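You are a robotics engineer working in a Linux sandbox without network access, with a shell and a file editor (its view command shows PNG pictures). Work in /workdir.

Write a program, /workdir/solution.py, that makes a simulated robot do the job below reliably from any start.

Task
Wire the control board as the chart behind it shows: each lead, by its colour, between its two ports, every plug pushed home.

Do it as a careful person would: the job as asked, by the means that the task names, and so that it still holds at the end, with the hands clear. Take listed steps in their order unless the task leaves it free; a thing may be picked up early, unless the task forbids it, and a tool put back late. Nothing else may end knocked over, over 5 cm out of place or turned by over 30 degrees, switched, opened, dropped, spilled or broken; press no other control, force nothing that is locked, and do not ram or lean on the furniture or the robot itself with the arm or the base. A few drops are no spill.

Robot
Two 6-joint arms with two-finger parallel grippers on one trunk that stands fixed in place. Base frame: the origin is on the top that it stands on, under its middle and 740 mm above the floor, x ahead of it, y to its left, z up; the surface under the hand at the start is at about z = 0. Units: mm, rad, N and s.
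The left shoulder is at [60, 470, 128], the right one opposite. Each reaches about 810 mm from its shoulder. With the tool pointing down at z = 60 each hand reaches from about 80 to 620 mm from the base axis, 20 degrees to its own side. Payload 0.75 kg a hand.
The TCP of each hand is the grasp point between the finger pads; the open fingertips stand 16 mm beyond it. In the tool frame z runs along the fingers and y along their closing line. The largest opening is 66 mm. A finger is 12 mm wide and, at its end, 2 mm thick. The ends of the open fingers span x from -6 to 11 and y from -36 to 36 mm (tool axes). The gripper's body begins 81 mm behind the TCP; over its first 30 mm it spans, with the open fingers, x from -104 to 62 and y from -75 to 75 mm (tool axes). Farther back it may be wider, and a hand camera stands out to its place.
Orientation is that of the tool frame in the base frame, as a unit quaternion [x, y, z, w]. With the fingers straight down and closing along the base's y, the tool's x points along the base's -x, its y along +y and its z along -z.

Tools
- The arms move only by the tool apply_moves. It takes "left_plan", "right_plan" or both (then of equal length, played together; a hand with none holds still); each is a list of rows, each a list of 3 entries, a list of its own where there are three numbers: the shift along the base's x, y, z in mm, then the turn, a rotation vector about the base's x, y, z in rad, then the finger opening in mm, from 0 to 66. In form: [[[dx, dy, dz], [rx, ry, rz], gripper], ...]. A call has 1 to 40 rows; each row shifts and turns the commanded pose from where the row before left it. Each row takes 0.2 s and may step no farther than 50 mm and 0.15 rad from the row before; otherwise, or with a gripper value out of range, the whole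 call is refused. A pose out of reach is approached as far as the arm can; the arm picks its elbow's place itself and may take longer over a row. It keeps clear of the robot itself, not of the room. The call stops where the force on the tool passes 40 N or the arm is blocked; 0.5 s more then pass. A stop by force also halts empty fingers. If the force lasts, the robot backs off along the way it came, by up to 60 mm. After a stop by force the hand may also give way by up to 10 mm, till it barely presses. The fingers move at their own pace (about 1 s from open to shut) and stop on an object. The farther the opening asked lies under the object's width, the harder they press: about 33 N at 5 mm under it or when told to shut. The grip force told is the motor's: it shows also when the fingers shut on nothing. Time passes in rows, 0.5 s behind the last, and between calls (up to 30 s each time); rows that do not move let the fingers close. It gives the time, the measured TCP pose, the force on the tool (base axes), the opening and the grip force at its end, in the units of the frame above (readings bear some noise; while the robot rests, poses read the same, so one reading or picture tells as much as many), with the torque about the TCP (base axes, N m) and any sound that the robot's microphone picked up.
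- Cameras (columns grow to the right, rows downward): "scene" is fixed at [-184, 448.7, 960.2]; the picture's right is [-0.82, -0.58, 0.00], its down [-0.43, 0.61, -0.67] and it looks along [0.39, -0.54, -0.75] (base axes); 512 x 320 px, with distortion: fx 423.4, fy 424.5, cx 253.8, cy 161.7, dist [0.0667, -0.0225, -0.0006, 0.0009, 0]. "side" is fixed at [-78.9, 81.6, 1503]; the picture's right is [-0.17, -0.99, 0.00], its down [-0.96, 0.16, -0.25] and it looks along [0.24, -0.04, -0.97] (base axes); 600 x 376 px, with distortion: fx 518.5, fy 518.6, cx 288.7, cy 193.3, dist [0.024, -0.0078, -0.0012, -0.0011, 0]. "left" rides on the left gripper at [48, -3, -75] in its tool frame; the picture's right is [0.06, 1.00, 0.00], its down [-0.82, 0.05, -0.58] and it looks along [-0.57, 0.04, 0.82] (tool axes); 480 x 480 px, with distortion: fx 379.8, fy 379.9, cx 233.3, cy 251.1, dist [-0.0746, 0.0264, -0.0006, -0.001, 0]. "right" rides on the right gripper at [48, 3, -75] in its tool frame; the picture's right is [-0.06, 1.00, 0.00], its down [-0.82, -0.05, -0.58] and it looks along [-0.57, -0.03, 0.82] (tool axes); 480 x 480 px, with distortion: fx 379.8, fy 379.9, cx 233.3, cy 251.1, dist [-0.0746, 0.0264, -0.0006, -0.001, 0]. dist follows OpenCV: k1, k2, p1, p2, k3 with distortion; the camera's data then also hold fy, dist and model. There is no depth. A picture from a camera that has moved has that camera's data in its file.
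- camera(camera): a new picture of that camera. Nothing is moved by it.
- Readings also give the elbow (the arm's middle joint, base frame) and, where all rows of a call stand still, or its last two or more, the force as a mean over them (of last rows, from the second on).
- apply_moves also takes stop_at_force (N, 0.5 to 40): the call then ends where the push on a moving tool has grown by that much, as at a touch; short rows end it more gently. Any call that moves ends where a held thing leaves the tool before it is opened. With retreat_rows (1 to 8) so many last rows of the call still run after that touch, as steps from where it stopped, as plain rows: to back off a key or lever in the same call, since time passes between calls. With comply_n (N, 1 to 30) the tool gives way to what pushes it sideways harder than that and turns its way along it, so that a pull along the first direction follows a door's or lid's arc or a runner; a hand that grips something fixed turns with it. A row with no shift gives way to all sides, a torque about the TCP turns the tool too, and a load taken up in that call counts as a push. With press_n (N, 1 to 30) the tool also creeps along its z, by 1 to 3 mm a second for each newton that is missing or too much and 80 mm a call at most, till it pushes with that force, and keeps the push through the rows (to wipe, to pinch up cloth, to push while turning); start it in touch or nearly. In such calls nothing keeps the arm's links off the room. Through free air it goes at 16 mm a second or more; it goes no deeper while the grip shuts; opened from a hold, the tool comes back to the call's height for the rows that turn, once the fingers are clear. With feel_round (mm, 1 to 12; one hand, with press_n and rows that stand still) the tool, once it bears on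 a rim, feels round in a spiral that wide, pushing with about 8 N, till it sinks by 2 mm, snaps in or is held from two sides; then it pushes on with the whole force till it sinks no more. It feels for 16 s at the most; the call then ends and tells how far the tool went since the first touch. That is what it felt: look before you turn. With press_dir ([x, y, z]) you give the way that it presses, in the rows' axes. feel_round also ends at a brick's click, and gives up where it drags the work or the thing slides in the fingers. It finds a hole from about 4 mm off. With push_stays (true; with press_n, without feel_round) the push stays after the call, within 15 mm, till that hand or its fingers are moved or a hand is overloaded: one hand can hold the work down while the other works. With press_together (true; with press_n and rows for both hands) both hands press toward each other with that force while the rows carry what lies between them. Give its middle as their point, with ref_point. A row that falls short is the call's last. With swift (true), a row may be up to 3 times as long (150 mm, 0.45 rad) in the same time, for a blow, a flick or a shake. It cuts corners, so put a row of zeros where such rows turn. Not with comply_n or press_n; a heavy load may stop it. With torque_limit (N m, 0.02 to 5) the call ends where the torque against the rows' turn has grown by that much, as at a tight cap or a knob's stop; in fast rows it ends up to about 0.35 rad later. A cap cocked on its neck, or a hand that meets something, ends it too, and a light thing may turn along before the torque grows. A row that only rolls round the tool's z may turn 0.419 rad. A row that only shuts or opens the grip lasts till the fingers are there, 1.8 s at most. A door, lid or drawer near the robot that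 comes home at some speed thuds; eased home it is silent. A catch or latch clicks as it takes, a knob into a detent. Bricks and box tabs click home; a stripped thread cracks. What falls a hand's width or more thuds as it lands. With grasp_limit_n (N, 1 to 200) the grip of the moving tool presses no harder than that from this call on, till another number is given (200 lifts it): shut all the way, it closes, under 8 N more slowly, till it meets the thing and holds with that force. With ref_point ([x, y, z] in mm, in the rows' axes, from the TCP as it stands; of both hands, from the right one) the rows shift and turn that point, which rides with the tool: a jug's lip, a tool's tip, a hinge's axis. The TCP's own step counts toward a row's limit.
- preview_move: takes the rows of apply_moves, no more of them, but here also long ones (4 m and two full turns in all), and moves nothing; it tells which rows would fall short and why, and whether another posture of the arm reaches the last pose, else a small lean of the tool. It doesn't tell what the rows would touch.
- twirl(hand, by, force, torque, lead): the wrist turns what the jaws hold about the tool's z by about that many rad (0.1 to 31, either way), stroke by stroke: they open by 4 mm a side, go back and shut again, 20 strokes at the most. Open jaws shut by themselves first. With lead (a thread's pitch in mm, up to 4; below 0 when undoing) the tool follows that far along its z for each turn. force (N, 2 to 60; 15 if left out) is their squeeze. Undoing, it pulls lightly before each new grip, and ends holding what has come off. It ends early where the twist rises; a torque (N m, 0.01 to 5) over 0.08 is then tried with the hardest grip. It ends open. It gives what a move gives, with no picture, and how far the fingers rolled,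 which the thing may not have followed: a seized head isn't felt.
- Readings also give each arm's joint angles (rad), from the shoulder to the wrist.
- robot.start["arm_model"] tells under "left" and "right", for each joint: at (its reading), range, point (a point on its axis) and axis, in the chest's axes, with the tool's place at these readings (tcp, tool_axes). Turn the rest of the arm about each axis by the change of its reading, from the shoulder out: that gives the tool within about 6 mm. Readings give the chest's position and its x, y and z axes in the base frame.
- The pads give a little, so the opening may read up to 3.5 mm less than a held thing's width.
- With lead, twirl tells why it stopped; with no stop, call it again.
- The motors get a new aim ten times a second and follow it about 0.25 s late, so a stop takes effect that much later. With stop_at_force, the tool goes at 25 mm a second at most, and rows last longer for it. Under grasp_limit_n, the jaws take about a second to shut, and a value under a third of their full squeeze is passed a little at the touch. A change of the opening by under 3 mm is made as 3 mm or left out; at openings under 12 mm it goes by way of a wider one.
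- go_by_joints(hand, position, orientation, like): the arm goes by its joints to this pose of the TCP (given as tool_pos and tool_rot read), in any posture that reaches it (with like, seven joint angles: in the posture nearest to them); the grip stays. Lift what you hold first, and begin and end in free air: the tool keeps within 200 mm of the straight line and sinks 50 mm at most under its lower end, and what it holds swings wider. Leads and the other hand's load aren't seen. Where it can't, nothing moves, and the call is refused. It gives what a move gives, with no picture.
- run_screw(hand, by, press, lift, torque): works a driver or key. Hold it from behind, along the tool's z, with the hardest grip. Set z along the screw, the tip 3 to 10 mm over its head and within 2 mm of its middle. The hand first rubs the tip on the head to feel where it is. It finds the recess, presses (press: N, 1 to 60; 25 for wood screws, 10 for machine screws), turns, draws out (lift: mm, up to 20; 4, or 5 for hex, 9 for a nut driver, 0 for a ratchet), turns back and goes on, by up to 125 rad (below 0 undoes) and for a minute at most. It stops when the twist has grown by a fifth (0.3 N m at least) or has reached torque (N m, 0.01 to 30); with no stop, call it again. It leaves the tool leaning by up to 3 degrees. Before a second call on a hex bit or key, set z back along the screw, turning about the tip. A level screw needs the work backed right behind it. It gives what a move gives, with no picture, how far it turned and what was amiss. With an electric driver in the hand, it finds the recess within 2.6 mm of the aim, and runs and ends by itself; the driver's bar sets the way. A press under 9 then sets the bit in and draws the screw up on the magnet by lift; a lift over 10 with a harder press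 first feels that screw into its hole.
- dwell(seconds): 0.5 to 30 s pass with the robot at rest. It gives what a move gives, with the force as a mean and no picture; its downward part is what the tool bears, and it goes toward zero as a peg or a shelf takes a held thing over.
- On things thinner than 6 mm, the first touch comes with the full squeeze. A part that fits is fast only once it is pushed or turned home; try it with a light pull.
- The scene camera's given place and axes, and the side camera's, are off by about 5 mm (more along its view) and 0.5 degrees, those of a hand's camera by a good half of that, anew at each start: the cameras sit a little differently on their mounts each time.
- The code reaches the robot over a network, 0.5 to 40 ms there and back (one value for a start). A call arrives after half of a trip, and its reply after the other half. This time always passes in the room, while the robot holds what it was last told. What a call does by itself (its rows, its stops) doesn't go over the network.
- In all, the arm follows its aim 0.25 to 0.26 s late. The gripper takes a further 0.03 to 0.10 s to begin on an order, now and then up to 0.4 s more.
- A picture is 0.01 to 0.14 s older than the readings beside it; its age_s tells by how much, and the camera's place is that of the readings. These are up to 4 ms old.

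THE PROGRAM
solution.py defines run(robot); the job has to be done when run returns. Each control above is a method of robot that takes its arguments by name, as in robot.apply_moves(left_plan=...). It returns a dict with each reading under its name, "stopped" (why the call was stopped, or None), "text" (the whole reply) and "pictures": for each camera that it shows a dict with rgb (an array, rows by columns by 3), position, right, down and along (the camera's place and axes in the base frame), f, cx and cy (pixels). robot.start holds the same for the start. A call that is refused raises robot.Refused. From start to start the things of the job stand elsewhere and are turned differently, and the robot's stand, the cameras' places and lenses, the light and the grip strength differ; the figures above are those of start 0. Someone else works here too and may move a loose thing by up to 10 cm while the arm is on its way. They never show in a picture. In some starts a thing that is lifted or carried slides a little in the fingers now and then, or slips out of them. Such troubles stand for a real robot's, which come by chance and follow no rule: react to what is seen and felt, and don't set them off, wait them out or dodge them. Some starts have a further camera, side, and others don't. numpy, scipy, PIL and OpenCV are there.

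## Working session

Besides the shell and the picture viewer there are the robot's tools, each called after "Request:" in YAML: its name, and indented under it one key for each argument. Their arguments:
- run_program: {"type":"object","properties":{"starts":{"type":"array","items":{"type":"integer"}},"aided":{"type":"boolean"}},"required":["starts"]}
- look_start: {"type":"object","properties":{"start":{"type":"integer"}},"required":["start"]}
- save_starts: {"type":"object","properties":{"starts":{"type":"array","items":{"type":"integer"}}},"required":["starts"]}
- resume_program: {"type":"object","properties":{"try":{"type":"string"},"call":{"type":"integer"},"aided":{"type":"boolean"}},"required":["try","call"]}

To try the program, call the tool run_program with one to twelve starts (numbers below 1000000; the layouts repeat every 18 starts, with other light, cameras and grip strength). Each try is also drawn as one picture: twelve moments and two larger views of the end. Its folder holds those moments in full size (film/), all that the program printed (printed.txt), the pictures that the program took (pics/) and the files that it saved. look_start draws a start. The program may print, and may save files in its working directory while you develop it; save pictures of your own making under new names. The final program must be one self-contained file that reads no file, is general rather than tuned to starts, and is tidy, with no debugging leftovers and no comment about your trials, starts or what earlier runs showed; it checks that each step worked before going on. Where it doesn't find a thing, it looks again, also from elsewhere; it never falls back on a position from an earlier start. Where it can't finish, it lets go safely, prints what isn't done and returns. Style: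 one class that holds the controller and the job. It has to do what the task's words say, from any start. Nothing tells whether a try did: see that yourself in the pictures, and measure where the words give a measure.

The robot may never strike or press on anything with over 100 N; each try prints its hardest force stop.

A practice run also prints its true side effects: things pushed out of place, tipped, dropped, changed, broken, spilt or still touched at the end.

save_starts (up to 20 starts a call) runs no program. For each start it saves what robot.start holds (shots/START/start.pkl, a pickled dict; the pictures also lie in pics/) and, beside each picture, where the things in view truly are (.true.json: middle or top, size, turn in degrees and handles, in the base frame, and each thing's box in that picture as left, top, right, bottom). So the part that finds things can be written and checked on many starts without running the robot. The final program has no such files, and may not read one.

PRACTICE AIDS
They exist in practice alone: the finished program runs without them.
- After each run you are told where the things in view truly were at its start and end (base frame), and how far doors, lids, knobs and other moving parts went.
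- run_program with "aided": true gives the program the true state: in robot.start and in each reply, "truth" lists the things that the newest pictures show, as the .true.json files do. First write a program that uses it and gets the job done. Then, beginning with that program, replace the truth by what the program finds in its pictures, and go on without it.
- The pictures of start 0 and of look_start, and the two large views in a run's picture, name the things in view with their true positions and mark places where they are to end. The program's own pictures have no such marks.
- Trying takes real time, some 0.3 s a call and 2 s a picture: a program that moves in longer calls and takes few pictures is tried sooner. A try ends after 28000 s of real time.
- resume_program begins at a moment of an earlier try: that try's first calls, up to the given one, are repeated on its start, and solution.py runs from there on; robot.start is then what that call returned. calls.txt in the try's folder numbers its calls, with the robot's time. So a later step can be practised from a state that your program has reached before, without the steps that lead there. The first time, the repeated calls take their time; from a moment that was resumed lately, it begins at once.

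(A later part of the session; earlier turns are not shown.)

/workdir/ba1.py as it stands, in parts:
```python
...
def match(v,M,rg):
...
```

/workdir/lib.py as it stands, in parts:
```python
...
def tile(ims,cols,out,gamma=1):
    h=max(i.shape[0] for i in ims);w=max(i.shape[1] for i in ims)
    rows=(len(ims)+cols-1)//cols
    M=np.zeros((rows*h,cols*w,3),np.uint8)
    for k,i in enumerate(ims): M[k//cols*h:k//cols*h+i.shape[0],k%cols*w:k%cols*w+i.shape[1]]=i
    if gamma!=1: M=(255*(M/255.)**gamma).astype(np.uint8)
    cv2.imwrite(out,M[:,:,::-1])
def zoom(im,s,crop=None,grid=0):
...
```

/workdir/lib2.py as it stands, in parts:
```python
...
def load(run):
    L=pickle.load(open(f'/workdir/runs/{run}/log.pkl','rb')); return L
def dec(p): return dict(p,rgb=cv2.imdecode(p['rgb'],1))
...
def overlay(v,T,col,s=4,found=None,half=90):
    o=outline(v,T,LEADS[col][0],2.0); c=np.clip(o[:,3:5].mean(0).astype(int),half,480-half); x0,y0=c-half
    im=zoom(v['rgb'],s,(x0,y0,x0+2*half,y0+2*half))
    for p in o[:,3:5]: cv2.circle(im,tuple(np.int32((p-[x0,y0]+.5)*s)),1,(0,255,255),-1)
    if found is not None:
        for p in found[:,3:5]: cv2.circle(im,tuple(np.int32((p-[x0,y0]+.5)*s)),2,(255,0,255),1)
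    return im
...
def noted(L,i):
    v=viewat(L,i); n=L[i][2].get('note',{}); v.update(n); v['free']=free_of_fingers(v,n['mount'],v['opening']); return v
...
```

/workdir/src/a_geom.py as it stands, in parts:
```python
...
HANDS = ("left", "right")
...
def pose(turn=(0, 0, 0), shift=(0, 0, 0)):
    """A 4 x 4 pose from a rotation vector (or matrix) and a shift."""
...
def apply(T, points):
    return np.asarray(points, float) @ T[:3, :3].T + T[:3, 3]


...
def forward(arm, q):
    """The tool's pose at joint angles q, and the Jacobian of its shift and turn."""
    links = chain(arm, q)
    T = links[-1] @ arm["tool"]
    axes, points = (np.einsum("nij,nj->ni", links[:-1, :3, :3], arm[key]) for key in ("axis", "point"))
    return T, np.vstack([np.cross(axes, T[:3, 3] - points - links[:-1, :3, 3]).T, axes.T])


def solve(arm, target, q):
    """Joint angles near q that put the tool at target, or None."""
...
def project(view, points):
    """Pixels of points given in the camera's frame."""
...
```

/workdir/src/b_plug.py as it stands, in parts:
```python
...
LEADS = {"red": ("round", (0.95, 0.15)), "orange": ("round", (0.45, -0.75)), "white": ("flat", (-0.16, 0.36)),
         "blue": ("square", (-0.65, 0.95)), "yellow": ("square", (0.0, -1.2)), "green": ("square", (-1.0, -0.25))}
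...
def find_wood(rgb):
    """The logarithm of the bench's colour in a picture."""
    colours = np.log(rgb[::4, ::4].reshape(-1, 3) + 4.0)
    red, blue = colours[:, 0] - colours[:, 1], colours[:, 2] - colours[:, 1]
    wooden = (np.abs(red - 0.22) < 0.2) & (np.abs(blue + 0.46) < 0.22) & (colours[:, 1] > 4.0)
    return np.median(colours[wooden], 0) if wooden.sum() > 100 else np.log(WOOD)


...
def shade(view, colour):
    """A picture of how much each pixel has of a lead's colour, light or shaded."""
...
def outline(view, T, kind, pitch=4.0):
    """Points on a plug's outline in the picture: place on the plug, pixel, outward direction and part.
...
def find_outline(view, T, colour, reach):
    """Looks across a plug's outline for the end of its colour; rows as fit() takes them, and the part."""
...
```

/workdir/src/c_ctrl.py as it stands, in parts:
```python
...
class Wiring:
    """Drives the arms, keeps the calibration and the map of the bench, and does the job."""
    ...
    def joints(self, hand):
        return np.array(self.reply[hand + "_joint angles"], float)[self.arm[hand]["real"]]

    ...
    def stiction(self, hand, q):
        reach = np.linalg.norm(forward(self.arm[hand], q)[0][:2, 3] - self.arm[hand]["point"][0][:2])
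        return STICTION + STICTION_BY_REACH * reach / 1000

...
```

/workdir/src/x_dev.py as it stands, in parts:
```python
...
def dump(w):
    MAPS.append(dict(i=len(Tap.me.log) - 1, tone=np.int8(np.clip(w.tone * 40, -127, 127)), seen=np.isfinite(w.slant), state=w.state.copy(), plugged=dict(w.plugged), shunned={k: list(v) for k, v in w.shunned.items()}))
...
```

View /workdir/v/a.png

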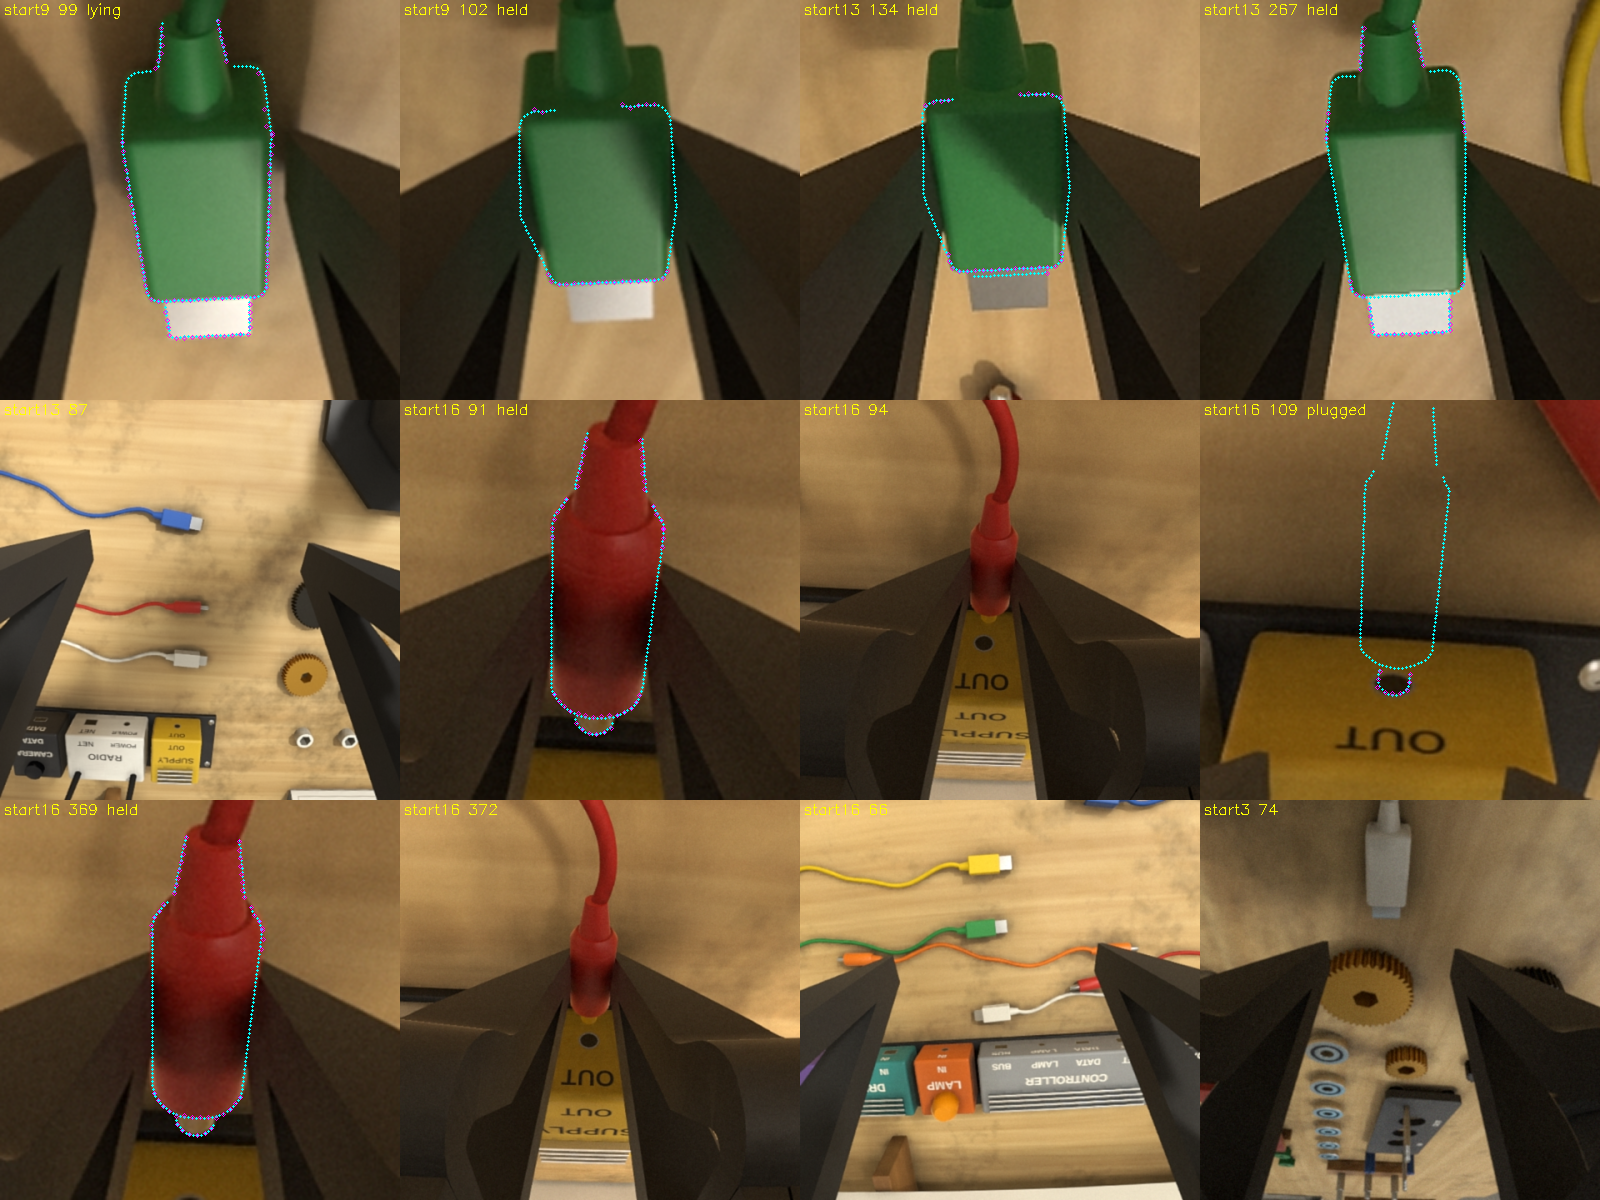

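```bash
cd /workdir && cat > t_push.py <<'E'
import re,sys,glob,numpy as np
np.set_printoptions(suppress=True,linewidth=200,precision=1)
rows=[]
for f in sorted(glob.glob(f'runs/{sys.argv[1]}*/out.txt')):
    cur=None;hand=port=col=None;crept=[]
    for l in open(f):
        m=re.match(r'\[(\d+)\]\s+(.*)',l)
        if not m: continue
        i,t=m.groups(); num=[float(x) for x in re.findall(r'-?\d+\.?\d*',t)]
        if t.startswith('LEAD'): col=t.split()[1]
        if t.startswith('WIRE'): hand,port=t.split()[2:4]
        if t.startswith('held'): crept=[]; held=num
        if t.startswith('crept'): crept.append(num)
        if t.startswith('push 0'): cur=dict(run=f.split('/')[1][4:],i=i,hand=hand,port=port,col=col,crept=crept,p=[],snap=False,held=held); rows.append(cur); crept=[]
        if t.startswith('push'): cur['p'].append(num)
        if 'snap' in t and t.startswith('!!') and cur: cur['snap']=True
for r in rows:
    if not r['snap'] or len(sys.argv)>2: print(r['run'],r['i'],r['hand'][0],r['col'][:3],r['port'],'OK' if r['snap'] else '--','m',r['crept'][-1][0] if r['crept'] else '', 'c',*[np.array(c[1:]) for c in r['crept']],'p',*[np.array(p[1:4]) for p in r['p'][:3]],len(r['p']))
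print(len(rows),sum(r['snap'] for r in rows))
for k in (0,1,2):
    a=np.array([r['p'][k][1:4] for r in rows if r['snap'] and len(r['p'])>k and r['crept']]); print(k,a.mean(0),a.std(0),a.min(0),a.max(0))
E
python t_push.py 014 | sed -e 's/  */ /g' -e 's/\[ /[/g'
```

```text
start0 484 r blu 2 -- m 5.0 c [-1.1 -0. -1.6] [1.4 -0.4 1.4] p [-0.6 -0.2 1.2] [-1. 0.9 3.6] [-0.9 1. 2.8] 3
start0 533 l red 0 -- m 5.0 c [-0.8 2.3 -0.4] [0.7 -1.3 -0.4] p [0.2 -2.5 0.1] [0.4 -2.9 1. ] [0.8 -3. 0.6] 4
start13 294 r ora 8 -- m 7.0 c [0.8 0.6 -1.5] [-0.5 -0.8 -0.5] p [-2.1 -1.4 -0.4] [-0.3 -3.3 -0.3] [-0.4 -3.5 0.6] 3
start13 305 r ora 8 -- m 7.0 c [-1. -1.7 -0.4] [1.2 1.3 -0.1] p [0.8 3. 1.2] [0.3 2.6 0.8] [0.6 3. 0.5] 3
start13 316 r ora 8 -- m 7.0 c [-0.7 -1. -1.4] [1.6 1.8 2.2] p [-0.5 2.1 3.2] [-0.5 1.8 3.2] [-0.5 1.7 3.2] 3
start13 425 r yel 7 -- m 4.0 c [-1.1 1.4 -1.5] [2. -0.9 0.7] p [0.7 -1.4 1.7] [1.1 -0.6 1.5] [0.7 -1. 0.9] 3
start13 502 l blu 2 -- m 5.0 c [-0.1 1.3 -1.4] [1.1 -0.7 1.5] p [-1.3 -1.4 1.9] [-1.6 -1.4 1.8] [-1.4 -1.8 2.1] 3
start13 623 l whi 3 -- m 5.0 c [-1.1 1.1 -0.1] p [-0.8 -1.2 0.5] [-0.7 -1. -0.5] [-0.6 -1.2 0.1] 3
start16 97 l red 0 -- m 5.0 c [-1. 0.3 -1.9] [0.4 -0.2 -0.2] p [-1.2 -0.2 1.2] [-0.4 -0.6 1.9] [2.5 0. 3.1] 8
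start16 375 l red 0 -- m 6.0 c [-0.1 1.4 -1.2] [0.1 -0.7 0.8] p [0.3 -2. 2.6] [0.6 -3. 4.3] [0.9 -3.4 6. ] 6
start2 82 r ora 6 -- m 5.0 c [-0.6 -1. -1.7] [0.9 -0. 0.9] p [-0.1 0.1 1.8] [-0.3 0.5 2. ] [1.2 0.2 2.8] 5
start2 150 l whi 5 -- m 5.0 c [-1.4 0.2 -0.2] p [-0.7 -0.9 0.2] [-0.6 -1.5 0.8] [-0.6 -1.5 0.8] 3
start2 160 l whi 5 -- m 0.0 c [-1.3 0.6 0.1] p [-1.7 -1.1 0.4] [-0.2 -1.1 -0.3] [0.1 -1.1 0.1] 3
start2 171 l whi 5 -- m 0.0 c [-0.4 2.1 1.1] [-0.3 -0.4 -0.3] p [-1.1 -2.5 -0. ] [-0.7 -3. 1.6] [-1.1 -3.7 0.8] 3
start2 182 l whi 5 -- m 6.0 c [-1. 1.8 0.5] [0.2 -0.2 -0.5] p [-1.1 -1. -1.4] [-0.8 -1.4 -0.7] [-0.8 -1.1 -1.4] 3
start2 192 l whi 5 -- m 0.0 c [-0.7 1. 1. ] p [-1.9 0.7 -3. ] [-1.7 -0. -2.4] [-1.5 -0.3 -3.8] 3
start2 203 l whi 5 -- m 6.0 c [-1.4 0.5 -1.3] [-0.8 -0.4 -0.3] p [-1.1 -1. 0.1] [-1.3 -1.3 -0.9] [-1. -1.6 -0.2] 3
start2 214 l whi 5 -- m 0.0 c [-0.6 1.5 -0.4] [0.2 0. 0.2] p [-0.7 -0.8 2.2] [-0.6 -0.6 0.5] [0.7 -0.2 1.1] 3
start2 224 l whi 5 -- m 6.0 c [-2.1 0.5 -0.9] p [-1.2 -1.2 -1.4] [-1. -1.2 -1.6] [-0.1 -1.1 -1. ] 3
start2 535 l blu 4 -- m 4.0 c [-1.3 2.6 -0.2] [0.5 -2. 0.4] p [-0.8 -2.3 0.7] [-0.3 -2.5 -0.2] [0. -2.2 -0.1] 3
start2 546 l blu 4 -- m 4.0 c [-0.3 1.8 -1.1] [-0. -0.7 -0.1] p [0.1 -1.1 -0.4] [-0.6 -3. -1. ] [-0. -3.7 -0.8] 3
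start2 557 l blu 4 -- m 0.0 c [-0.2 2.1 -0.4] [-0.3 -0. -0.9] p [-0.9 -3.1 2. ] [-0.2 -2.2 0.8] [-0. -2.4 1.2] 3
start2 568 l blu 4 -- m 4.0 c [-0.8 2.1 0.1] [0.7 -1.1 -0.9] p [-0.4 -2.1 -1.4] [-0.4 -2. -1.2] [-0.3 -2.2 -0.6] 3
start2 612 r yel 9 -- m 5.0 c [1.1 1.4 -0.7] [-2.1 -1. -3.9] p [-3.3 -1.7 -1.9] [-1.7 -3. -0.8] [-1.1 -2.5 -0.2] 3
start2 623 r yel 9 -- m 5.0 c [-0.8 0. -1.7] [0.1 -0.2 -0.1] p [0.1 -0.5 0.4] [-0.2 -0.1 0.6] [-0.2 -0.1 0.6] 3
start3 231 r blu 4 -- m 4.0 c [0.4 0. -1.5] [-0. -0.5 -2.1] p [-0.9 -0.5 -2. ] [0.2 -0.5 0.1] [0.2 -0.4 0.1] 3
start3 271 r blu 2 -- m 5.0 c [-0.4 -2.3 -1. ] [0.4 0.8 0.2] p [-0.9 1.9 1.1] [-1. 1.4 -0.5] [-0.4 1.5 0. ] 3
start3 345 l red 0 -- m 6.0 c [-0.5 1.2 -2.4] [0.1 -0.9 -0.4] p [-0.1 -1.6 0.8] [-0.9 -2. 1. ] [-0.9 -2.1 1. ] 3
start3 706 r whi 3 -- m 6.0 c [-0.5 -0.3 -0.1] p [-0.3 1.5 1. ] [-0.5 1.5 0.1] [-0.3 1.5 0.4] 3
start3 738 r whi 3 -- m c p [7.9 0.2 -1.1] [8.4 0.1 -1.4] [9.1 -0.3 -1.2] 8
start9 296 r yel 9 -- m 5.0 c [1.2 1.4 0.4] [0.1 -0.1 -1. ] p [-0.4 -1.9 -1.3] [-0.1 -1.5 -0.4] [-0.2 -2.4 -1. ] 3
start9 307 r yel 9 -- m 5.0 c [-0.2 -2.3 0. ] [0.7 1.7 0.3] p [-0.4 2.3 0.9] [-0.4 2.8 -0.1] [-0. 3.1 0.2] 3
start9 318 r yel 9 -- m 5.0 c [-0.1 -0.8 1.4] [-0.5 1.7 0.2] p [-0.1 1.3 0.9] [2.1 -0.3 0.6] [2.6 0.1 0.4] 8
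start9 454 r yel 7 -- m 4.0 c [-0.3 -2.4 -0.3] [1.1 1.1 0.1] p [-0.6 1.2 -1.2] [-0.7 1.4 -0.8] [-0.5 1.8 -1.2] 3
101 67
0 [-0. -0. -0.2] [0.7 0.6 0.6] [-1.5 -1.5 -1.6] [1.7 1.1 1.2]
1 [2. 0. -0.] [1.1 0.5 0.5] [-0.1 -1.5 -1.5] [5. 1.2 1.4]
2 [4.6 0. 0. ] [1.8 0.5 0.5] [0.8 -1. -1.3] [7.6 1.1 0.9]
```

```bash
cd /workdir && cat > t_fric.py <<'E'
from lib2 import *
def series(run):
    L=load(run); st=L[0][2]
    class R: start=dict(st,pictures={c:dec(p) for c,p in st['pictures'].items()})
    w=Wiring(R); aim={h:w.q[h].copy() for h in HANDS}; out=[]
    for i,(n,kw,r) in enumerate(L[1:],1):
        if n=='camera':
            h=kw['camera']; a=r.get('note',{}).get('aim')
            if a is not None: aim[h]=a
            continue
        h='left' if 'left_plan' in kw else 'right'; T=forward(w.arm[h],aim[h])[0]; a=aim[h]; path=[a]
        for s,t,g in kw[h+'_plan']:
            T=pose(pose(t)[:3,:3]@T[:3,:3],T[:3,3]+s); b=solve(w.arm[h],T,a); a=a if b is None else b; path.append(a)
        w.reply=r; q=w.joints(h)
        if r['stopped'] or 'out of reach' in r['text']: a=q
        aim[h]=a; out.append(dict(i=i,h=h,aim=a,q=q,path=np.array(path),t=r['t'],F=np.array(r[h+'_force']),g=g,z=r[h+'_tool_pos'][2],band=w.stiction(h,q),pos=np.array(r[h+'_tool_pos'])))
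    return out
if __name__=='__main__':
    import glob,os
    for run in sorted(glob.glob(f'runs/{sys.argv[1]}*')):
        pickle.dump(series(run[5:]),open(run+'/series.pkl','wb'))
E
python t_fric.py 014; python -c "
import pickle,numpy as np
np.set_printoptions(suppress=True,linewidth=220,precision=2,formatter={'float':lambda x:'%5.2f'%x})
def sh(run,a,b):
    S=pickle.load(open(f'runs/{run}/series.pkl','rb'))
    for p,s in zip(S,S[1:]):
        if a<=s['i']<=b: print(s['i'],len(s['path'])-1,'da',np.degrees(s['aim']-p['aim']),'dq',np.degrees(s['q']-p['q']),'a-q',np.degrees(s['aim']-s['q']))
    print('band',np.degrees(s['band']))
sh('014_start2',146,173); sh('014_start16',370,377); sh('014_start13',290,307)
"
```

```text
146 2 da [-1.36  2.56 -4.72  0.61  1.70 -2.11] dq [-1.26  2.41 -3.38  0.23  1.09 -1.32] a-q [-0.33  1.80 -3.16  0.64  1.49 -0.64]
147 2 da [-0.90  1.43 -2.87  0.56  1.05 -1.56] dq [-1.03  1.38 -2.58  0.97  0.80 -1.78] a-q [-0.19  1.86 -3.46  0.23  1.74 -0.42]
149 2 da [-0.80  0.73 -1.59  0.00  0.00 -0.00] dq [-0.69  0.74 -1.60  0.00  0.23 -0.23] a-q [-0.31  1.85 -3.44  0.23  1.51 -0.19]
150 3 da [-0.19  0.24 -0.47 -0.00 -0.00  0.00] dq [-0.11  0.40 -0.80  0.00  0.17  0.00] a-q [-0.39  1.69 -3.11  0.23  1.34 -0.19]
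151 3 da [-0.77  0.35 -0.86 -0.80 -0.16 -0.00] dq [ 0.00  0.40 -0.92  0.11  0.69  0.11] a-q [-1.16  1.64 -3.06 -0.68  0.49 -0.31]
152 3 da [-0.65  0.44 -1.05 -0.80 -0.16 -0.00] dq [ 0.00  0.06 -0.11  0.00  0.11  0.11] a-q [-1.81  2.02 -3.99 -1.49  0.21 -0.43]
153 1 da [ 2.42 -3.77  3.87  0.77  0.11  0.11] dq [ 0.52 -0.86  1.83 -0.80 -0.86  0.00] a-q [ 0.10 -0.89 -1.95  0.09  1.19 -0.32]
154 4 da [ 2.56 -4.26  7.07 -0.11 -1.76  3.20] dq [ 2.69 -4.53  7.51 -0.40 -1.95  3.15] a-q [-0.03 -0.62 -2.39  0.37  1.37 -0.26]
156 2 da [-1.70  4.41 -3.64  0.70 -0.03 -2.20] dq [-1.38  2.23 -3.32  0.52  0.23 -2.06] a-q [-0.36  1.56 -2.70  0.56  1.11 -0.40]
157 2 da [-0.87  1.08 -1.80 -0.63  1.15 -0.92] dq [-1.09  0.86 -1.32 -0.11  0.69 -1.20] a-q [-0.14  1.78 -3.19  0.04  1.57 -0.12]
159 2 da [-0.57  1.10 -2.08  0.00  0.00 -0.00] dq [-0.40  1.09 -2.06 -0.23  0.29  0.00] a-q [-0.30  1.79 -3.20  0.27  1.29 -0.12]
160 3 da [-0.18  0.32 -0.57 -0.00 -0.00  0.00] dq [ 0.00  0.40 -0.80  0.00  0.23  0.00] a-q [-0.48  1.71 -2.97  0.27  1.06 -0.12]
161 3 da [-0.73  0.17 -0.53 -0.80 -0.16 -0.00] dq [-0.11  0.34 -0.52  0.00  0.17  0.11] a-q [-1.10  1.54 -2.98 -0.53  0.73 -0.23]
162 3 da [-0.71  0.29 -0.80 -0.80 -0.16 -0.00] dq [ 0.00  0.17 -0.40 -0.06  0.34  0.06] a-q [-1.80  1.66 -3.38 -1.27  0.23 -0.29]
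163 1 da [ 2.24 -3.63  3.56  2.38 -0.19 -0.06] dq [ 0.57 -0.92  1.78  0.57 -0.92  0.00] a-q [-0.14 -1.06 -1.60  0.54  0.96 -0.36]
164 3 da [ 2.33 -4.30  7.04 -1.23 -1.68  3.10] dq [ 2.23 -4.18  6.82 -0.69 -1.43  2.64] a-q [-0.05 -1.18 -1.37 -0.01  0.71  0.10]
166 2 da [-1.58  4.75 -4.47  1.06  1.40 -2.12] dq [-1.15  2.12 -3.09  0.52  0.80 -1.43] a-q [-0.48  1.46 -2.75  0.54  1.30 -0.59]
167 3 da [-0.97  1.56 -2.89  0.23  1.03 -1.46] dq [-1.09  1.49 -2.69  0.29  1.03 -1.38] a-q [-0.36  1.52 -2.95  0.48  1.30 -0.67]
169 2 da [-0.68  0.83 -1.75  0.00  0.00 -0.00] dq [-0.80  0.40 -1.20  0.17  0.00 -0.23] a-q [-0.24  1.95 -3.50  0.31  1.30 -0.44]
170 2 da [ 0.33  0.45 -0.62 -0.00 -0.00  0.00] dq [ 0.11  0.52 -0.69  0.00  0.00  0.00] a-q [-0.02  1.89 -3.43  0.31  1.30 -0.44]
171 3 da [-0.22  0.15 -0.32 -0.00 -0.00  0.00] dq [ 0.00  0.40 -0.63  0.11  0.00 -0.40] a-q [-0.24  1.64 -3.12  0.19  1.30 -0.04]
172 3 da [-0.75 -0.09 -0.17 -0.80 -0.16 -0.00] dq [ 0.00  0.06 -0.40  0.00  0.29 -0.17] a-q [-1.00  1.49 -2.89 -0.60  0.86  0.13]
173 3 da [-0.53  0.53 -1.16 -0.80 -0.16 -0.00] dq [ 0.11  0.23 -0.29 -0.11  0.11  0.52] a-q [-1.64  1.79 -3.76 -1.29  0.59 -0.39]
band [ 0.13  0.64  0.34  0.25  0.25  0.15]
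370 2 da [-2.64  2.74 -3.97  2.77  1.31 -3.91] dq [-2.52  2.81 -2.81  2.81  0.57 -3.90] a-q [-0.12  2.32 -2.41 -0.27  0.91  0.10]
371 3 da [-0.80  0.85 -1.86 -0.78  0.62 -0.90] dq [-0.69  0.97 -2.01 -0.63  0.69 -0.92] a-q [-0.23  2.19 -2.26 -0.42  0.84  0.12]
373 2 da [-0.91  0.76 -1.24  0.00  0.00 -0.00] dq [-0.97  0.80 -1.09 -0.11  0.00  0.00] a-q [-0.16  2.14 -2.42 -0.30  0.84  0.12]
374 2 da [ 0.36 -2.03 -0.16 -0.00 -0.00  0.00] dq [ 0.17  0.00 -0.40  0.00  0.23  0.23] a-q [ 0.03  0.12 -2.18 -0.30  0.61 -0.11]
375 3 da [-0.28  0.28 -0.30 -0.00 -0.00 -0.00] dq [-0.06  0.00 -0.34  0.00  0.00  0.00] a-q [-0.19  0.40 -2.13 -0.30  0.61 -0.11]
376 3 da [-0.45  0.42 -0.71 -0.59 -0.18 -0.01] dq [ 0.00  0.00 -0.40  0.23  0.40 -0.23] a-q [-0.64  0.81 -2.44 -1.12  0.03  0.10]
377 3 da [-0.45  0.46 -0.69 -0.59 -0.19 -0.01] dq [ 0.00  0.00 -0.40  0.11  0.52 -0.11] a-q [-1.08  1.27 -2.73 -1.83 -0.67  0.21]
band [ 0.13  0.66  0.35  0.25  0.25  0.15]
290 3 da [-1.10  0.92 -2.27  1.24  1.63 -1.78] dq [-1.09  1.20 -2.58  1.09  1.26 -1.60] a-q [ 0.04  1.55 -1.78 -0.08  1.03  0.08]
292 2 da [-1.02  0.61 -1.16 -0.00  0.00  0.00] dq [-1.09  1.09 -1.72  0.23  0.40 -0.57] a-q [ 0.11  1.08 -1.22 -0.31  0.62  0.66]
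293 2 da [ 0.02 -2.30  1.09 -0.00 -0.00  0.00] dq [ 0.00 -0.34  0.34  0.00  0.11  0.00] a-q [ 0.13 -0.87 -0.48 -0.31  0.51  0.66]
294 3 da [-0.16  0.23 -0.45 -0.00 -0.00 -0.00] dq [ 0.00 -0.11  0.17 -0.11 -0.11  0.40] a-q [-0.03 -0.53 -1.10 -0.20  0.62  0.26]
295 3 da [-0.37 -0.17 -0.04 -0.60 -0.17 -0.01] dq [-0.29  0.00  0.00 -0.11  0.00 -0.11] a-q [-0.11 -0.70 -1.14 -0.68  0.45  0.36]
296 3 da [-0.82 -0.23  0.05 -0.59 -0.17 -0.01] dq [ 0.00 -0.11  0.00  0.00  0.11 -0.11] a-q [-0.93 -0.82 -1.10 -1.27  0.16  0.47]
297 1 da [ 2.34 -0.55  1.60  0.22 -0.48  0.03] dq [ 1.09 -0.80  1.03 -0.80 -0.63  0.00] a-q [ 0.31 -0.57 -0.53 -0.25  0.31  0.50]
298 3 da [ 2.85 -2.93  4.05 -0.09 -0.04  3.54] dq [ 2.98 -2.98  4.30 -0.29 -0.17  3.50] a-q [ 0.18 -0.52 -0.78 -0.05  0.44  0.55]
300 2 da [-2.68  4.40 -4.07  3.02  1.71 -4.06] dq [-2.41  2.29 -3.04  3.09  1.32 -3.90] a-q [-0.09  1.58 -1.81 -0.12  0.83  0.39]
301 3 da [-0.95  1.19 -1.77 -0.83  0.31 -1.02] dq [-1.09  1.38 -1.89 -0.80  0.40 -0.57] a-q [ 0.05  1.39 -1.69 -0.15  0.75 -0.06]
303 2 da [-0.53  0.76 -1.33  0.00  0.00 -0.00] dq [-0.57  0.63 -1.09  0.00  0.17 -0.63] a-q [ 0.10  1.53 -1.93 -0.15  0.57  0.57]
304 2 da [ 0.31  0.17 -0.34 -0.00 -0.00  0.00] dq [ 0.06  0.40 -0.69  0.00  0.00  0.00] a-q [ 0.35  1.30 -1.59 -0.15  0.57  0.57]
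305 3 da [-0.23  0.23 -0.36 -0.00 -0.00 -0.00] dq [ 0.00  0.06 -0.34  0.11  0.00  0.00] a-q [ 0.13  1.47 -1.61 -0.27  0.57  0.57]
306 3 da [-0.43  0.23 -0.56 -0.60 -0.18 -0.00] dq [ 0.00  0.11 -0.17  0.11  0.40 -0.06] a-q [-0.30  1.58 -2.00 -0.98 -0.00  0.63]
307 3 da [-0.43  0.01 -0.31 -0.61 -0.18 -0.00] dq [ 0.00  0.11 -0.11  0.00  0.00  0.06] a-q [-0.72  1.48 -2.19 -1.58 -0.18  0.56]
band [ 0.13  0.63  0.34  0.25  0.25  0.15]
```

```bash
cd /workdir && python -c "
import pickle,numpy as np,glob
np.set_printoptions(suppress=True,linewidth=220,precision=2,formatter={'float':lambda x:'%5.2f'%x})
for run in sorted(glob.glob('runs/014*')):
  S=pickle.load(open(run+'/series.pkl','rb'))
  for h in ('left','right'):
    # free moves: slack (a-q) by direction of last motion, for joints 0..5, in the insertion phase (z<60, gripping)
    R={}
    for p,s in zip(S,S[1:]):
        if s['h']!=h or p['h']!=h or s['z']>75 or s['z']<25 or np.abs(s['F']).max()>9: continue
        dq=np.degrees(s['q']-p['q']); e=np.degrees(s['aim']-s['q']); last=np.degrees(s['path'][-1]-s['path'][max(len(s['path'])-3,0)])
        for j in range(6):
            if abs(dq[j])>.3 and last[j]*dq[j]>0: R.setdefault((j,dq[j]>0),[]).append(e[j])
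    print(run[5:],h[0],' | '.join('%5.2f(%.2f) %5.2f(%.2f)'%(np.mean(R.get((j,False),[9])),np.std(R.get((j,False),[9])),np.mean(R.get((j,True),[9])),np.std(R.get((j,True),[9]))) for j in range(6)))
S=pickle.load(open('runs/014_start2/series.pkl','rb'));n=0
for p,s in zip(S,S[1:]):
    if s['h']==p['h'] and np.abs(s['aim']-p['aim']).max()<1e-4 and s['g']==0 and n<14: n+=1; print(s['i'],s['h'][0],len(p['path'])-1,'prev da',np.degrees(p['path'][-1]-p['path'][0]),'dq',np.degrees(s['q']-p['q']),s['F'])
"

```

```text
014_start0 l -0.71(0.07) -0.33(0.07) | -2.23(0.48)  0.53(0.32) | -1.05(0.55) -0.06(0.53) | -0.07(0.88)  0.58(0.56) | -0.64(0.83) -0.23(0.73) | -0.82(0.54) -0.05(0.62)
014_start0 r -0.14(0.29)  0.16(0.31) | -1.58(0.53)  0.36(0.53) | -0.67(0.53)  0.34(0.44) | -0.21(0.59)  0.13(0.62) | -0.75(0.56) -0.08(0.61) | -0.01(0.76)  0.29(0.71)
014_start13 l -0.33(0.25) -0.01(0.44) | -1.35(0.35)  1.35(0.29) | -1.84(0.78) -0.47(0.72) | -0.40(0.71)  0.48(0.49) | -0.35(1.02)  0.39(0.94) | -0.12(0.49)  0.33(0.71)
014_start13 r  0.02(0.33)  0.42(0.48) | -0.79(0.54)  1.44(0.36) | -1.29(0.99)  0.12(0.79) | -0.58(0.79) -0.26(0.87) | -1.19(1.50) -0.40(1.41) |  0.31(0.78)  0.79(0.91)
014_start16 l -0.38(0.34)  0.25(0.25) | -1.20(0.93)  1.51(0.78) | -1.51(1.21)  0.64(1.26) | -0.79(0.77)  0.19(1.00) | -1.74(1.62) -0.81(1.57) | -0.43(0.71) -0.02(0.74)
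014_start16 r -0.16(0.23)  0.42(0.48) | -1.22(0.73)  1.06(0.30) | -1.35(0.64) -0.09(0.50) | -0.55(0.87) -0.17(0.70) | -0.61(0.93) -0.12(0.93) |  0.17(0.82)  0.66(0.95)
014_start2 l -0.48(0.31)  0.02(0.31) | -0.87(0.51)  1.59(0.35) | -2.02(0.91) -0.30(0.80) |  0.02(0.90)  0.60(0.67) | -0.94(1.19) -0.08(1.16) | -0.49(0.44)  0.06(0.85)
014_start2 r -0.31(0.32) -0.01(0.35) | -1.30(0.52)  1.08(0.29) | -1.04(0.56) -0.06(0.66) | -0.35(0.53) -0.16(0.73) | -0.60(1.08) -0.16(1.08) | -0.03(0.76)  0.46(0.67)
014_start3 l -0.23(0.31)  0.39(0.17) | -0.95(0.77)  1.94(0.37) | -2.20(0.89) -1.22(0.96) | -0.44(0.86)  0.51(0.85) | -0.17(1.34)  0.48(1.29) | -0.36(0.41)  0.20(0.72)
014_start3 r  0.14(0.28)  0.86(0.49) | -1.50(0.67)  0.92(0.49) | -0.91(1.43)  0.47(1.01) | -0.92(0.96) -0.39(0.92) | -1.08(1.28) -0.59(1.31) |  0.22(0.96)  0.85(1.03)
014_start9 l -0.63(0.27)  0.27(0.47) | -2.03(0.40)  0.78(0.43) | -0.63(0.65)  0.63(0.54) | -0.40(0.91)  0.47(0.66) | -0.90(0.89) -0.62(0.93) | -0.55(0.76)  0.22(0.89)
014_start9 r -0.43(0.12) -0.04(0.17) | -1.86(0.37)  0.02(0.28) | -0.74(0.33)  0.27(0.28) | -0.09(0.22)  0.22(0.30) | -0.50(0.29)  0.07(0.29) | -0.18(0.36)  0.31(0.34)
71 r 2 prev da [-0.37  0.07  0.01 -0.79 -0.65 -0.52] dq [ 0.00  0.11 -0.11  0.00  0.00  0.00] [-3.50 -3.10  0.80]
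114 r 2 prev da [-0.13 -1.65  0.94  0.10 -0.68 -0.32] dq [ 0.00  0.00  0.00 -0.34 -0.11  0.57] [ 3.90  3.70 -0.70]
116 r 14 prev da [13.82  1.81 -1.24 -14.66 -7.17 58.50] dq [ 0.00  0.00  0.11  0.11 -0.11  0.00] [ 0.00  1.20  2.10]
140 l 2 prev da [-0.32  0.75  0.20  0.57 -0.75 -0.85] dq [-0.23  0.00  0.00  0.29 -0.11 -0.40] [ 0.70  2.00  5.80]
229 l 20 prev da [-10.06 -16.47 36.79 27.18 -20.99 -106.59] dq [ 0.00  0.11  0.06  0.00 -0.17  0.00] [ 1.80 -1.20  2.30]
248 r 2 prev da [ 0.05 -1.75  1.03  0.67 -0.97  0.16] dq [ 0.11  0.00  0.11  0.00  0.00  0.11] [ 3.40  4.20  0.20]
282 r 2 prev da [ 0.19 -1.38 -0.01 -0.04 -0.14  0.15] dq [ 0.11  0.00  0.00 -0.29 -0.23  0.00] [ 2.60  0.70 -0.40]
312 r 2 prev da [-0.03 -0.15 -0.75  1.20  1.00 -0.89] dq [ 0.00 -0.11 -0.11 -0.17  0.00  0.40] [-0.30  0.10 -0.40]
314 r 14 prev da [-3.73 -2.25  5.30  8.59  6.91 -45.28] dq [ 0.00  0.00  0.11  0.11 -0.11  0.00] [-0.10  0.20  2.60]
332 r 2 prev da [ 0.38 -1.66 -0.12 -0.64  0.32  0.69] dq [ 0.11  0.00  0.00  0.00 -0.17  0.06] [ 3.40  2.40  0.40]
367 l 2 prev da [-0.43 -0.02 -0.84  0.50  0.61 -0.62] dq [ 0.00  0.00 -0.06  0.00  0.06  0.00] [-1.60  2.40  0.20]
417 l 2 prev da [ 0.58  0.10 -0.23 -0.81  0.08  0.57] dq [ 0.00  0.00 -0.11  0.00  0.11  0.00] [-2.90  2.60  0.90]
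451 r 2 prev da [-0.26 -2.78  1.77  0.98 -1.11  0.02] dq [ 0.00  0.00  0.11  0.40  0.00  0.06] [ 2.70  4.50  0.60]
492 l 2 prev da [ 0.03 -0.09  0.21  0.88 -0.75  0.41] dq [ 0.29 -0.11  0.17  0.52 -0.23  0.23] [-0.50 -2.40  5.30]
```

```bash
cd /workdir && cat > t_band.py <<'E'
import pickle,numpy as np,glob,sys
np.set_printoptions(suppress=True,linewidth=220,precision=2,formatter={'float':lambda x:'%5.2f'%x})
allr={j:[] for j in range(3)}; same={j:[] for j in range(3)}
for run in sorted(glob.glob(f'runs/{sys.argv[1]}*')):
  S=pickle.load(open(run+'/series.pkl','rb'))
  for h in ('left','right'):
    R={j:[] for j in range(3)}; last=np.zeros(6); lag=np.zeros(6)
    for p,s in zip(S,S[1:]):
        if s['h']!=h or p['h']!=h: last[:]=0; continue
        dq=np.degrees(s['q']-p['q']); da=np.degrees(s['aim']-p['aim']); e=np.degrees(s['aim']-s['q'])
        fine=np.abs(dq[:3]).max()<2.2 and np.abs(s['F']).max()<11 and s['z']>24 and np.abs(da[3:]).max()<.1
        rested=np.abs(s['path'][-1]-s['path'][-2]).max()<1e-5
        for j in range(3):
            if abs(dq[j])>.1 and dq[j]*da[j]>0:
                if fine and last[j]*dq[j]<0: R[j].append(abs(e[j]-lag[j])/2/np.degrees(s['band'][j])); allr[j].append(R[j][-1])
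                if fine and last[j]*dq[j]>0: same[j].append(((e[j]-lag[j])*last[j],abs(da[j]),len(s['path'])-1,len(p['path'])-1,abs(np.degrees(p['path'][-1]-p['path'][0])[j])))
                last[j]=np.sign(dq[j])*rested; lag[j]=e[j]
            elif abs(dq[j])>.1: last[j]=0
    print(run[5:],h[0],*[np.array(R[j][:7]) for j in range(3)])
for j in range(3):
    a=np.array(same[j]); print(j,'rev',len(allr[j]),np.median(allr[j]),'same',len(a),a[:,0].mean().round(2),a[:,0].std().round(2), [ (lo,len(a[m]),a[m,0].mean().round(2),a[m,0].std().round(2)) for lo,hi in ((0,.3),(.3,.6),(.6,1.2),(1.2,9)) for m in [(a[:,1]>=lo)&(a[:,1]<hi)]])
E
python t_band.py 014 | sed -e 's/np.float64//g' -e 's/  */ /g'
```

```text
014_start0 l [ 0.85] [] []
014_start0 r [ 0.21] [ 0.95] []
014_start13 l [ 0.93] [] []
014_start13 r [] [ 1.00 1.03] [ 0.91]
014_start16 l [ 0.74 1.06] [] []
014_start16 r [ 1.09] [] []
014_start2 l [ 0.84 0.73 0.86 0.53 0.76] [] []
014_start2 r [] [ 1.20] [ 0.71]
014_start3 l [ 0.73 0.68] [] []
014_start3 r [] [] [ 1.01]
014_start9 l [] [] []
014_start9 r [ 0.77 0.13 0.93 0.92] [] [ 1.06]
0 rev 17 0.7679140939448382 same 140 -0.01 0.1 [(0, 46, (0.02), (0.09)), (0.3, 8, (-0.02), (0.1)), (0.6, 86, (-0.03), (0.11)), (1.2, 0, (nan), (nan))]
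1 rev 4 1.0187676438426794 same 194 -0.02 0.18 [(0, 73, (-0.07), (0.12)), (0.3, 29, (-0.03), (0.14)), (0.6, 83, (0.02), (0.22)), (1.2, 9, (-0.06), (0.12))]
2 rev 4 0.9577121118289752 same 212 -0.03 0.3 [(0, 23, (-0.18), (0.19)), (0.3, 83, (-0.06), (0.2)), (0.6, 21, (0.05), (0.35)), (1.2, 85, (0.03), (0.35))]/workdir/t_band.py:21: RuntimeWarning: Mean of empty slice.
  a=np.array(same[j]); print(j,'rev',len(allr[j]),np.median(allr[j]),'same',len(a),a[:,0].mean().round(2),a[:,0].std().round(2), [ (lo,len(a[m]),a[m,0].mean().round(2),a[m,0].std().round(2)) for lo,hi in ((0,.3),(.3,.6),(.6,1.2),(1.2,9)) for m in [(a[:,1]>=lo)&(a[:,1]<hi)]])
numpy/_core/_methods.py:144: RuntimeWarning: invalid value encountered in scalar divide
  ret = ret.dtype.type(ret / rcount)
numpy/_core/_methods.py:222: RuntimeWarning: Degrees of freedom <= 0 for slice
  ret = _var(a, axis=axis, dtype=dtype, out=out, ddof=ddof,
numpy/_core/_methods.py:180: RuntimeWarning: invalid value encountered in divide
  arrmean = um.true_divide(arrmean, div, out=arrmean,
numpy/_core/_methods.py:214: RuntimeWarning: invalid value encountered in scalar divide
  ret = ret.dtype.type(ret / rcount)
```

```bash
cd /workdir && python -c "
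from lib2 import *
ims=[]
for run,i in (('014_start9',102),('014_start13',267),('014_start0',316),('014_start2',389),('014_start0',554)):
    L=load(run)
    while 'plug' not in L[i][2].get('note',{}): i-=1
    v=noted(L,i); c=v['col']; o=outline(v,v['plug'],LEADS[c][0]); x,y=np.clip(o[:,3:5].mean(0).astype(int),110,370); cr=(x-110,y-110,x+110,y+110)
    ims.append(np.vstack([cv2.resize(overlay(v,v['plug'],c,2,find_outline(v,v['plug'],c,2),110),(310,310)),cv2.resize(zoom(np.uint8(np.clip(shade(v,c),0,1)*255)[...,None].repeat(3,2)*np.where(v['free'][...,None]>.9,1,np.array([1,0,0])).astype(np.uint8),2,cr),(310,310))]))
    print(run,i,np.exp(find_wood(v['rgb'])))
    for p in ((-29.1,6,0),(-20,0,6),(-5,0,6),(0,10,0),(0,0,12)):
        u=project(v,apply(v['plug'],[p]))[0].astype(int); t=v['tone'][u[1],u[0]]; print('   ',p,v['rgb'][u[1],u[0]],t[[0,2]]-t[1],t.max().round(2))
tile(ims,5,'v/a.png')
"
```

```text
014_start9 102 [170. 137.  91.]
    (-29.1, 6, 0) [26 55 25] [-0.9  -0.29] -0.84
    (-20, 0, 6) [ 82 126  78] [-0.63 -0.05] -0.06
    (-5, 0, 6) [ 81 124  78] [-0.63 -0.03] -0.06
    (0, 10, 0) [31 38 21] [-0.41 -0.09] -1.17
    (0, 0, 12) [192 158 110] [-0.03  0.06] 0.23
014_start13 267 [173. 139.  91.]
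    (-29.1, 6, 0) [32 54 19] [-0.71 -0.51] -0.87
    (-20, 0, 6) [103 134  94] [-0.47  0.09] 0.07
    (-5, 0, 6) [113 144 103] [-0.45  0.1 ] 0.16
    (0, 10, 0) [35 39 24] [-0.33 -0.01] -1.14
    (0, 0, 12) [228 222 208] [-0.19  0.36] 0.84
014_start0 316 [113.  91.  57.]
    (-29.1, 6, 0) [118  79  42] [ 0.18 -0.12] 0.09
    (-20, 0, 6) [166  81  24] [ 0.47 -0.63] 0.41
    (-5, 0, 6) [162  73  14] [ 0.55 -1.02] 0.38
    (0, 10, 0) [103  44  11] [ 0.58 -0.72] -0.05
    (0, 0, 12) [129  64  26] [ 0.43 -0.3 ] 0.17
014_start2 389 [143. 107.  62.]
    (-29.1, 6, 0) [113  68  41] [0.22 0.05] -0.21
    (-20, 0, 6) [104  26  15] [0.98 0.12] -0.27
    (-5, 0, 6) [90 18  7] [ 1.16 -0.17] -0.42
    (0, 10, 0) [92 57  6] [ 0.15 -1.23] -0.39
    (0, 0, 12) [75 45  7] [ 0.19 -0.99] -0.61
014_start0 554 [116.  93.  60.]
    (-29.1, 6, 0) [96 51 33] [0.38 0.02] -0.19
    (-20, 0, 6) [94 28 19] [0.91 0.13] -0.17
    (-5, 0, 6) [67 15  5] [ 1.08 -0.32] -0.49
    (0, 10, 0) [58 40  5] [ 0.15 -1.07] -0.61
    (0, 0, 12) [83 56 12] [ 0.16 -0.93] -0.33
```

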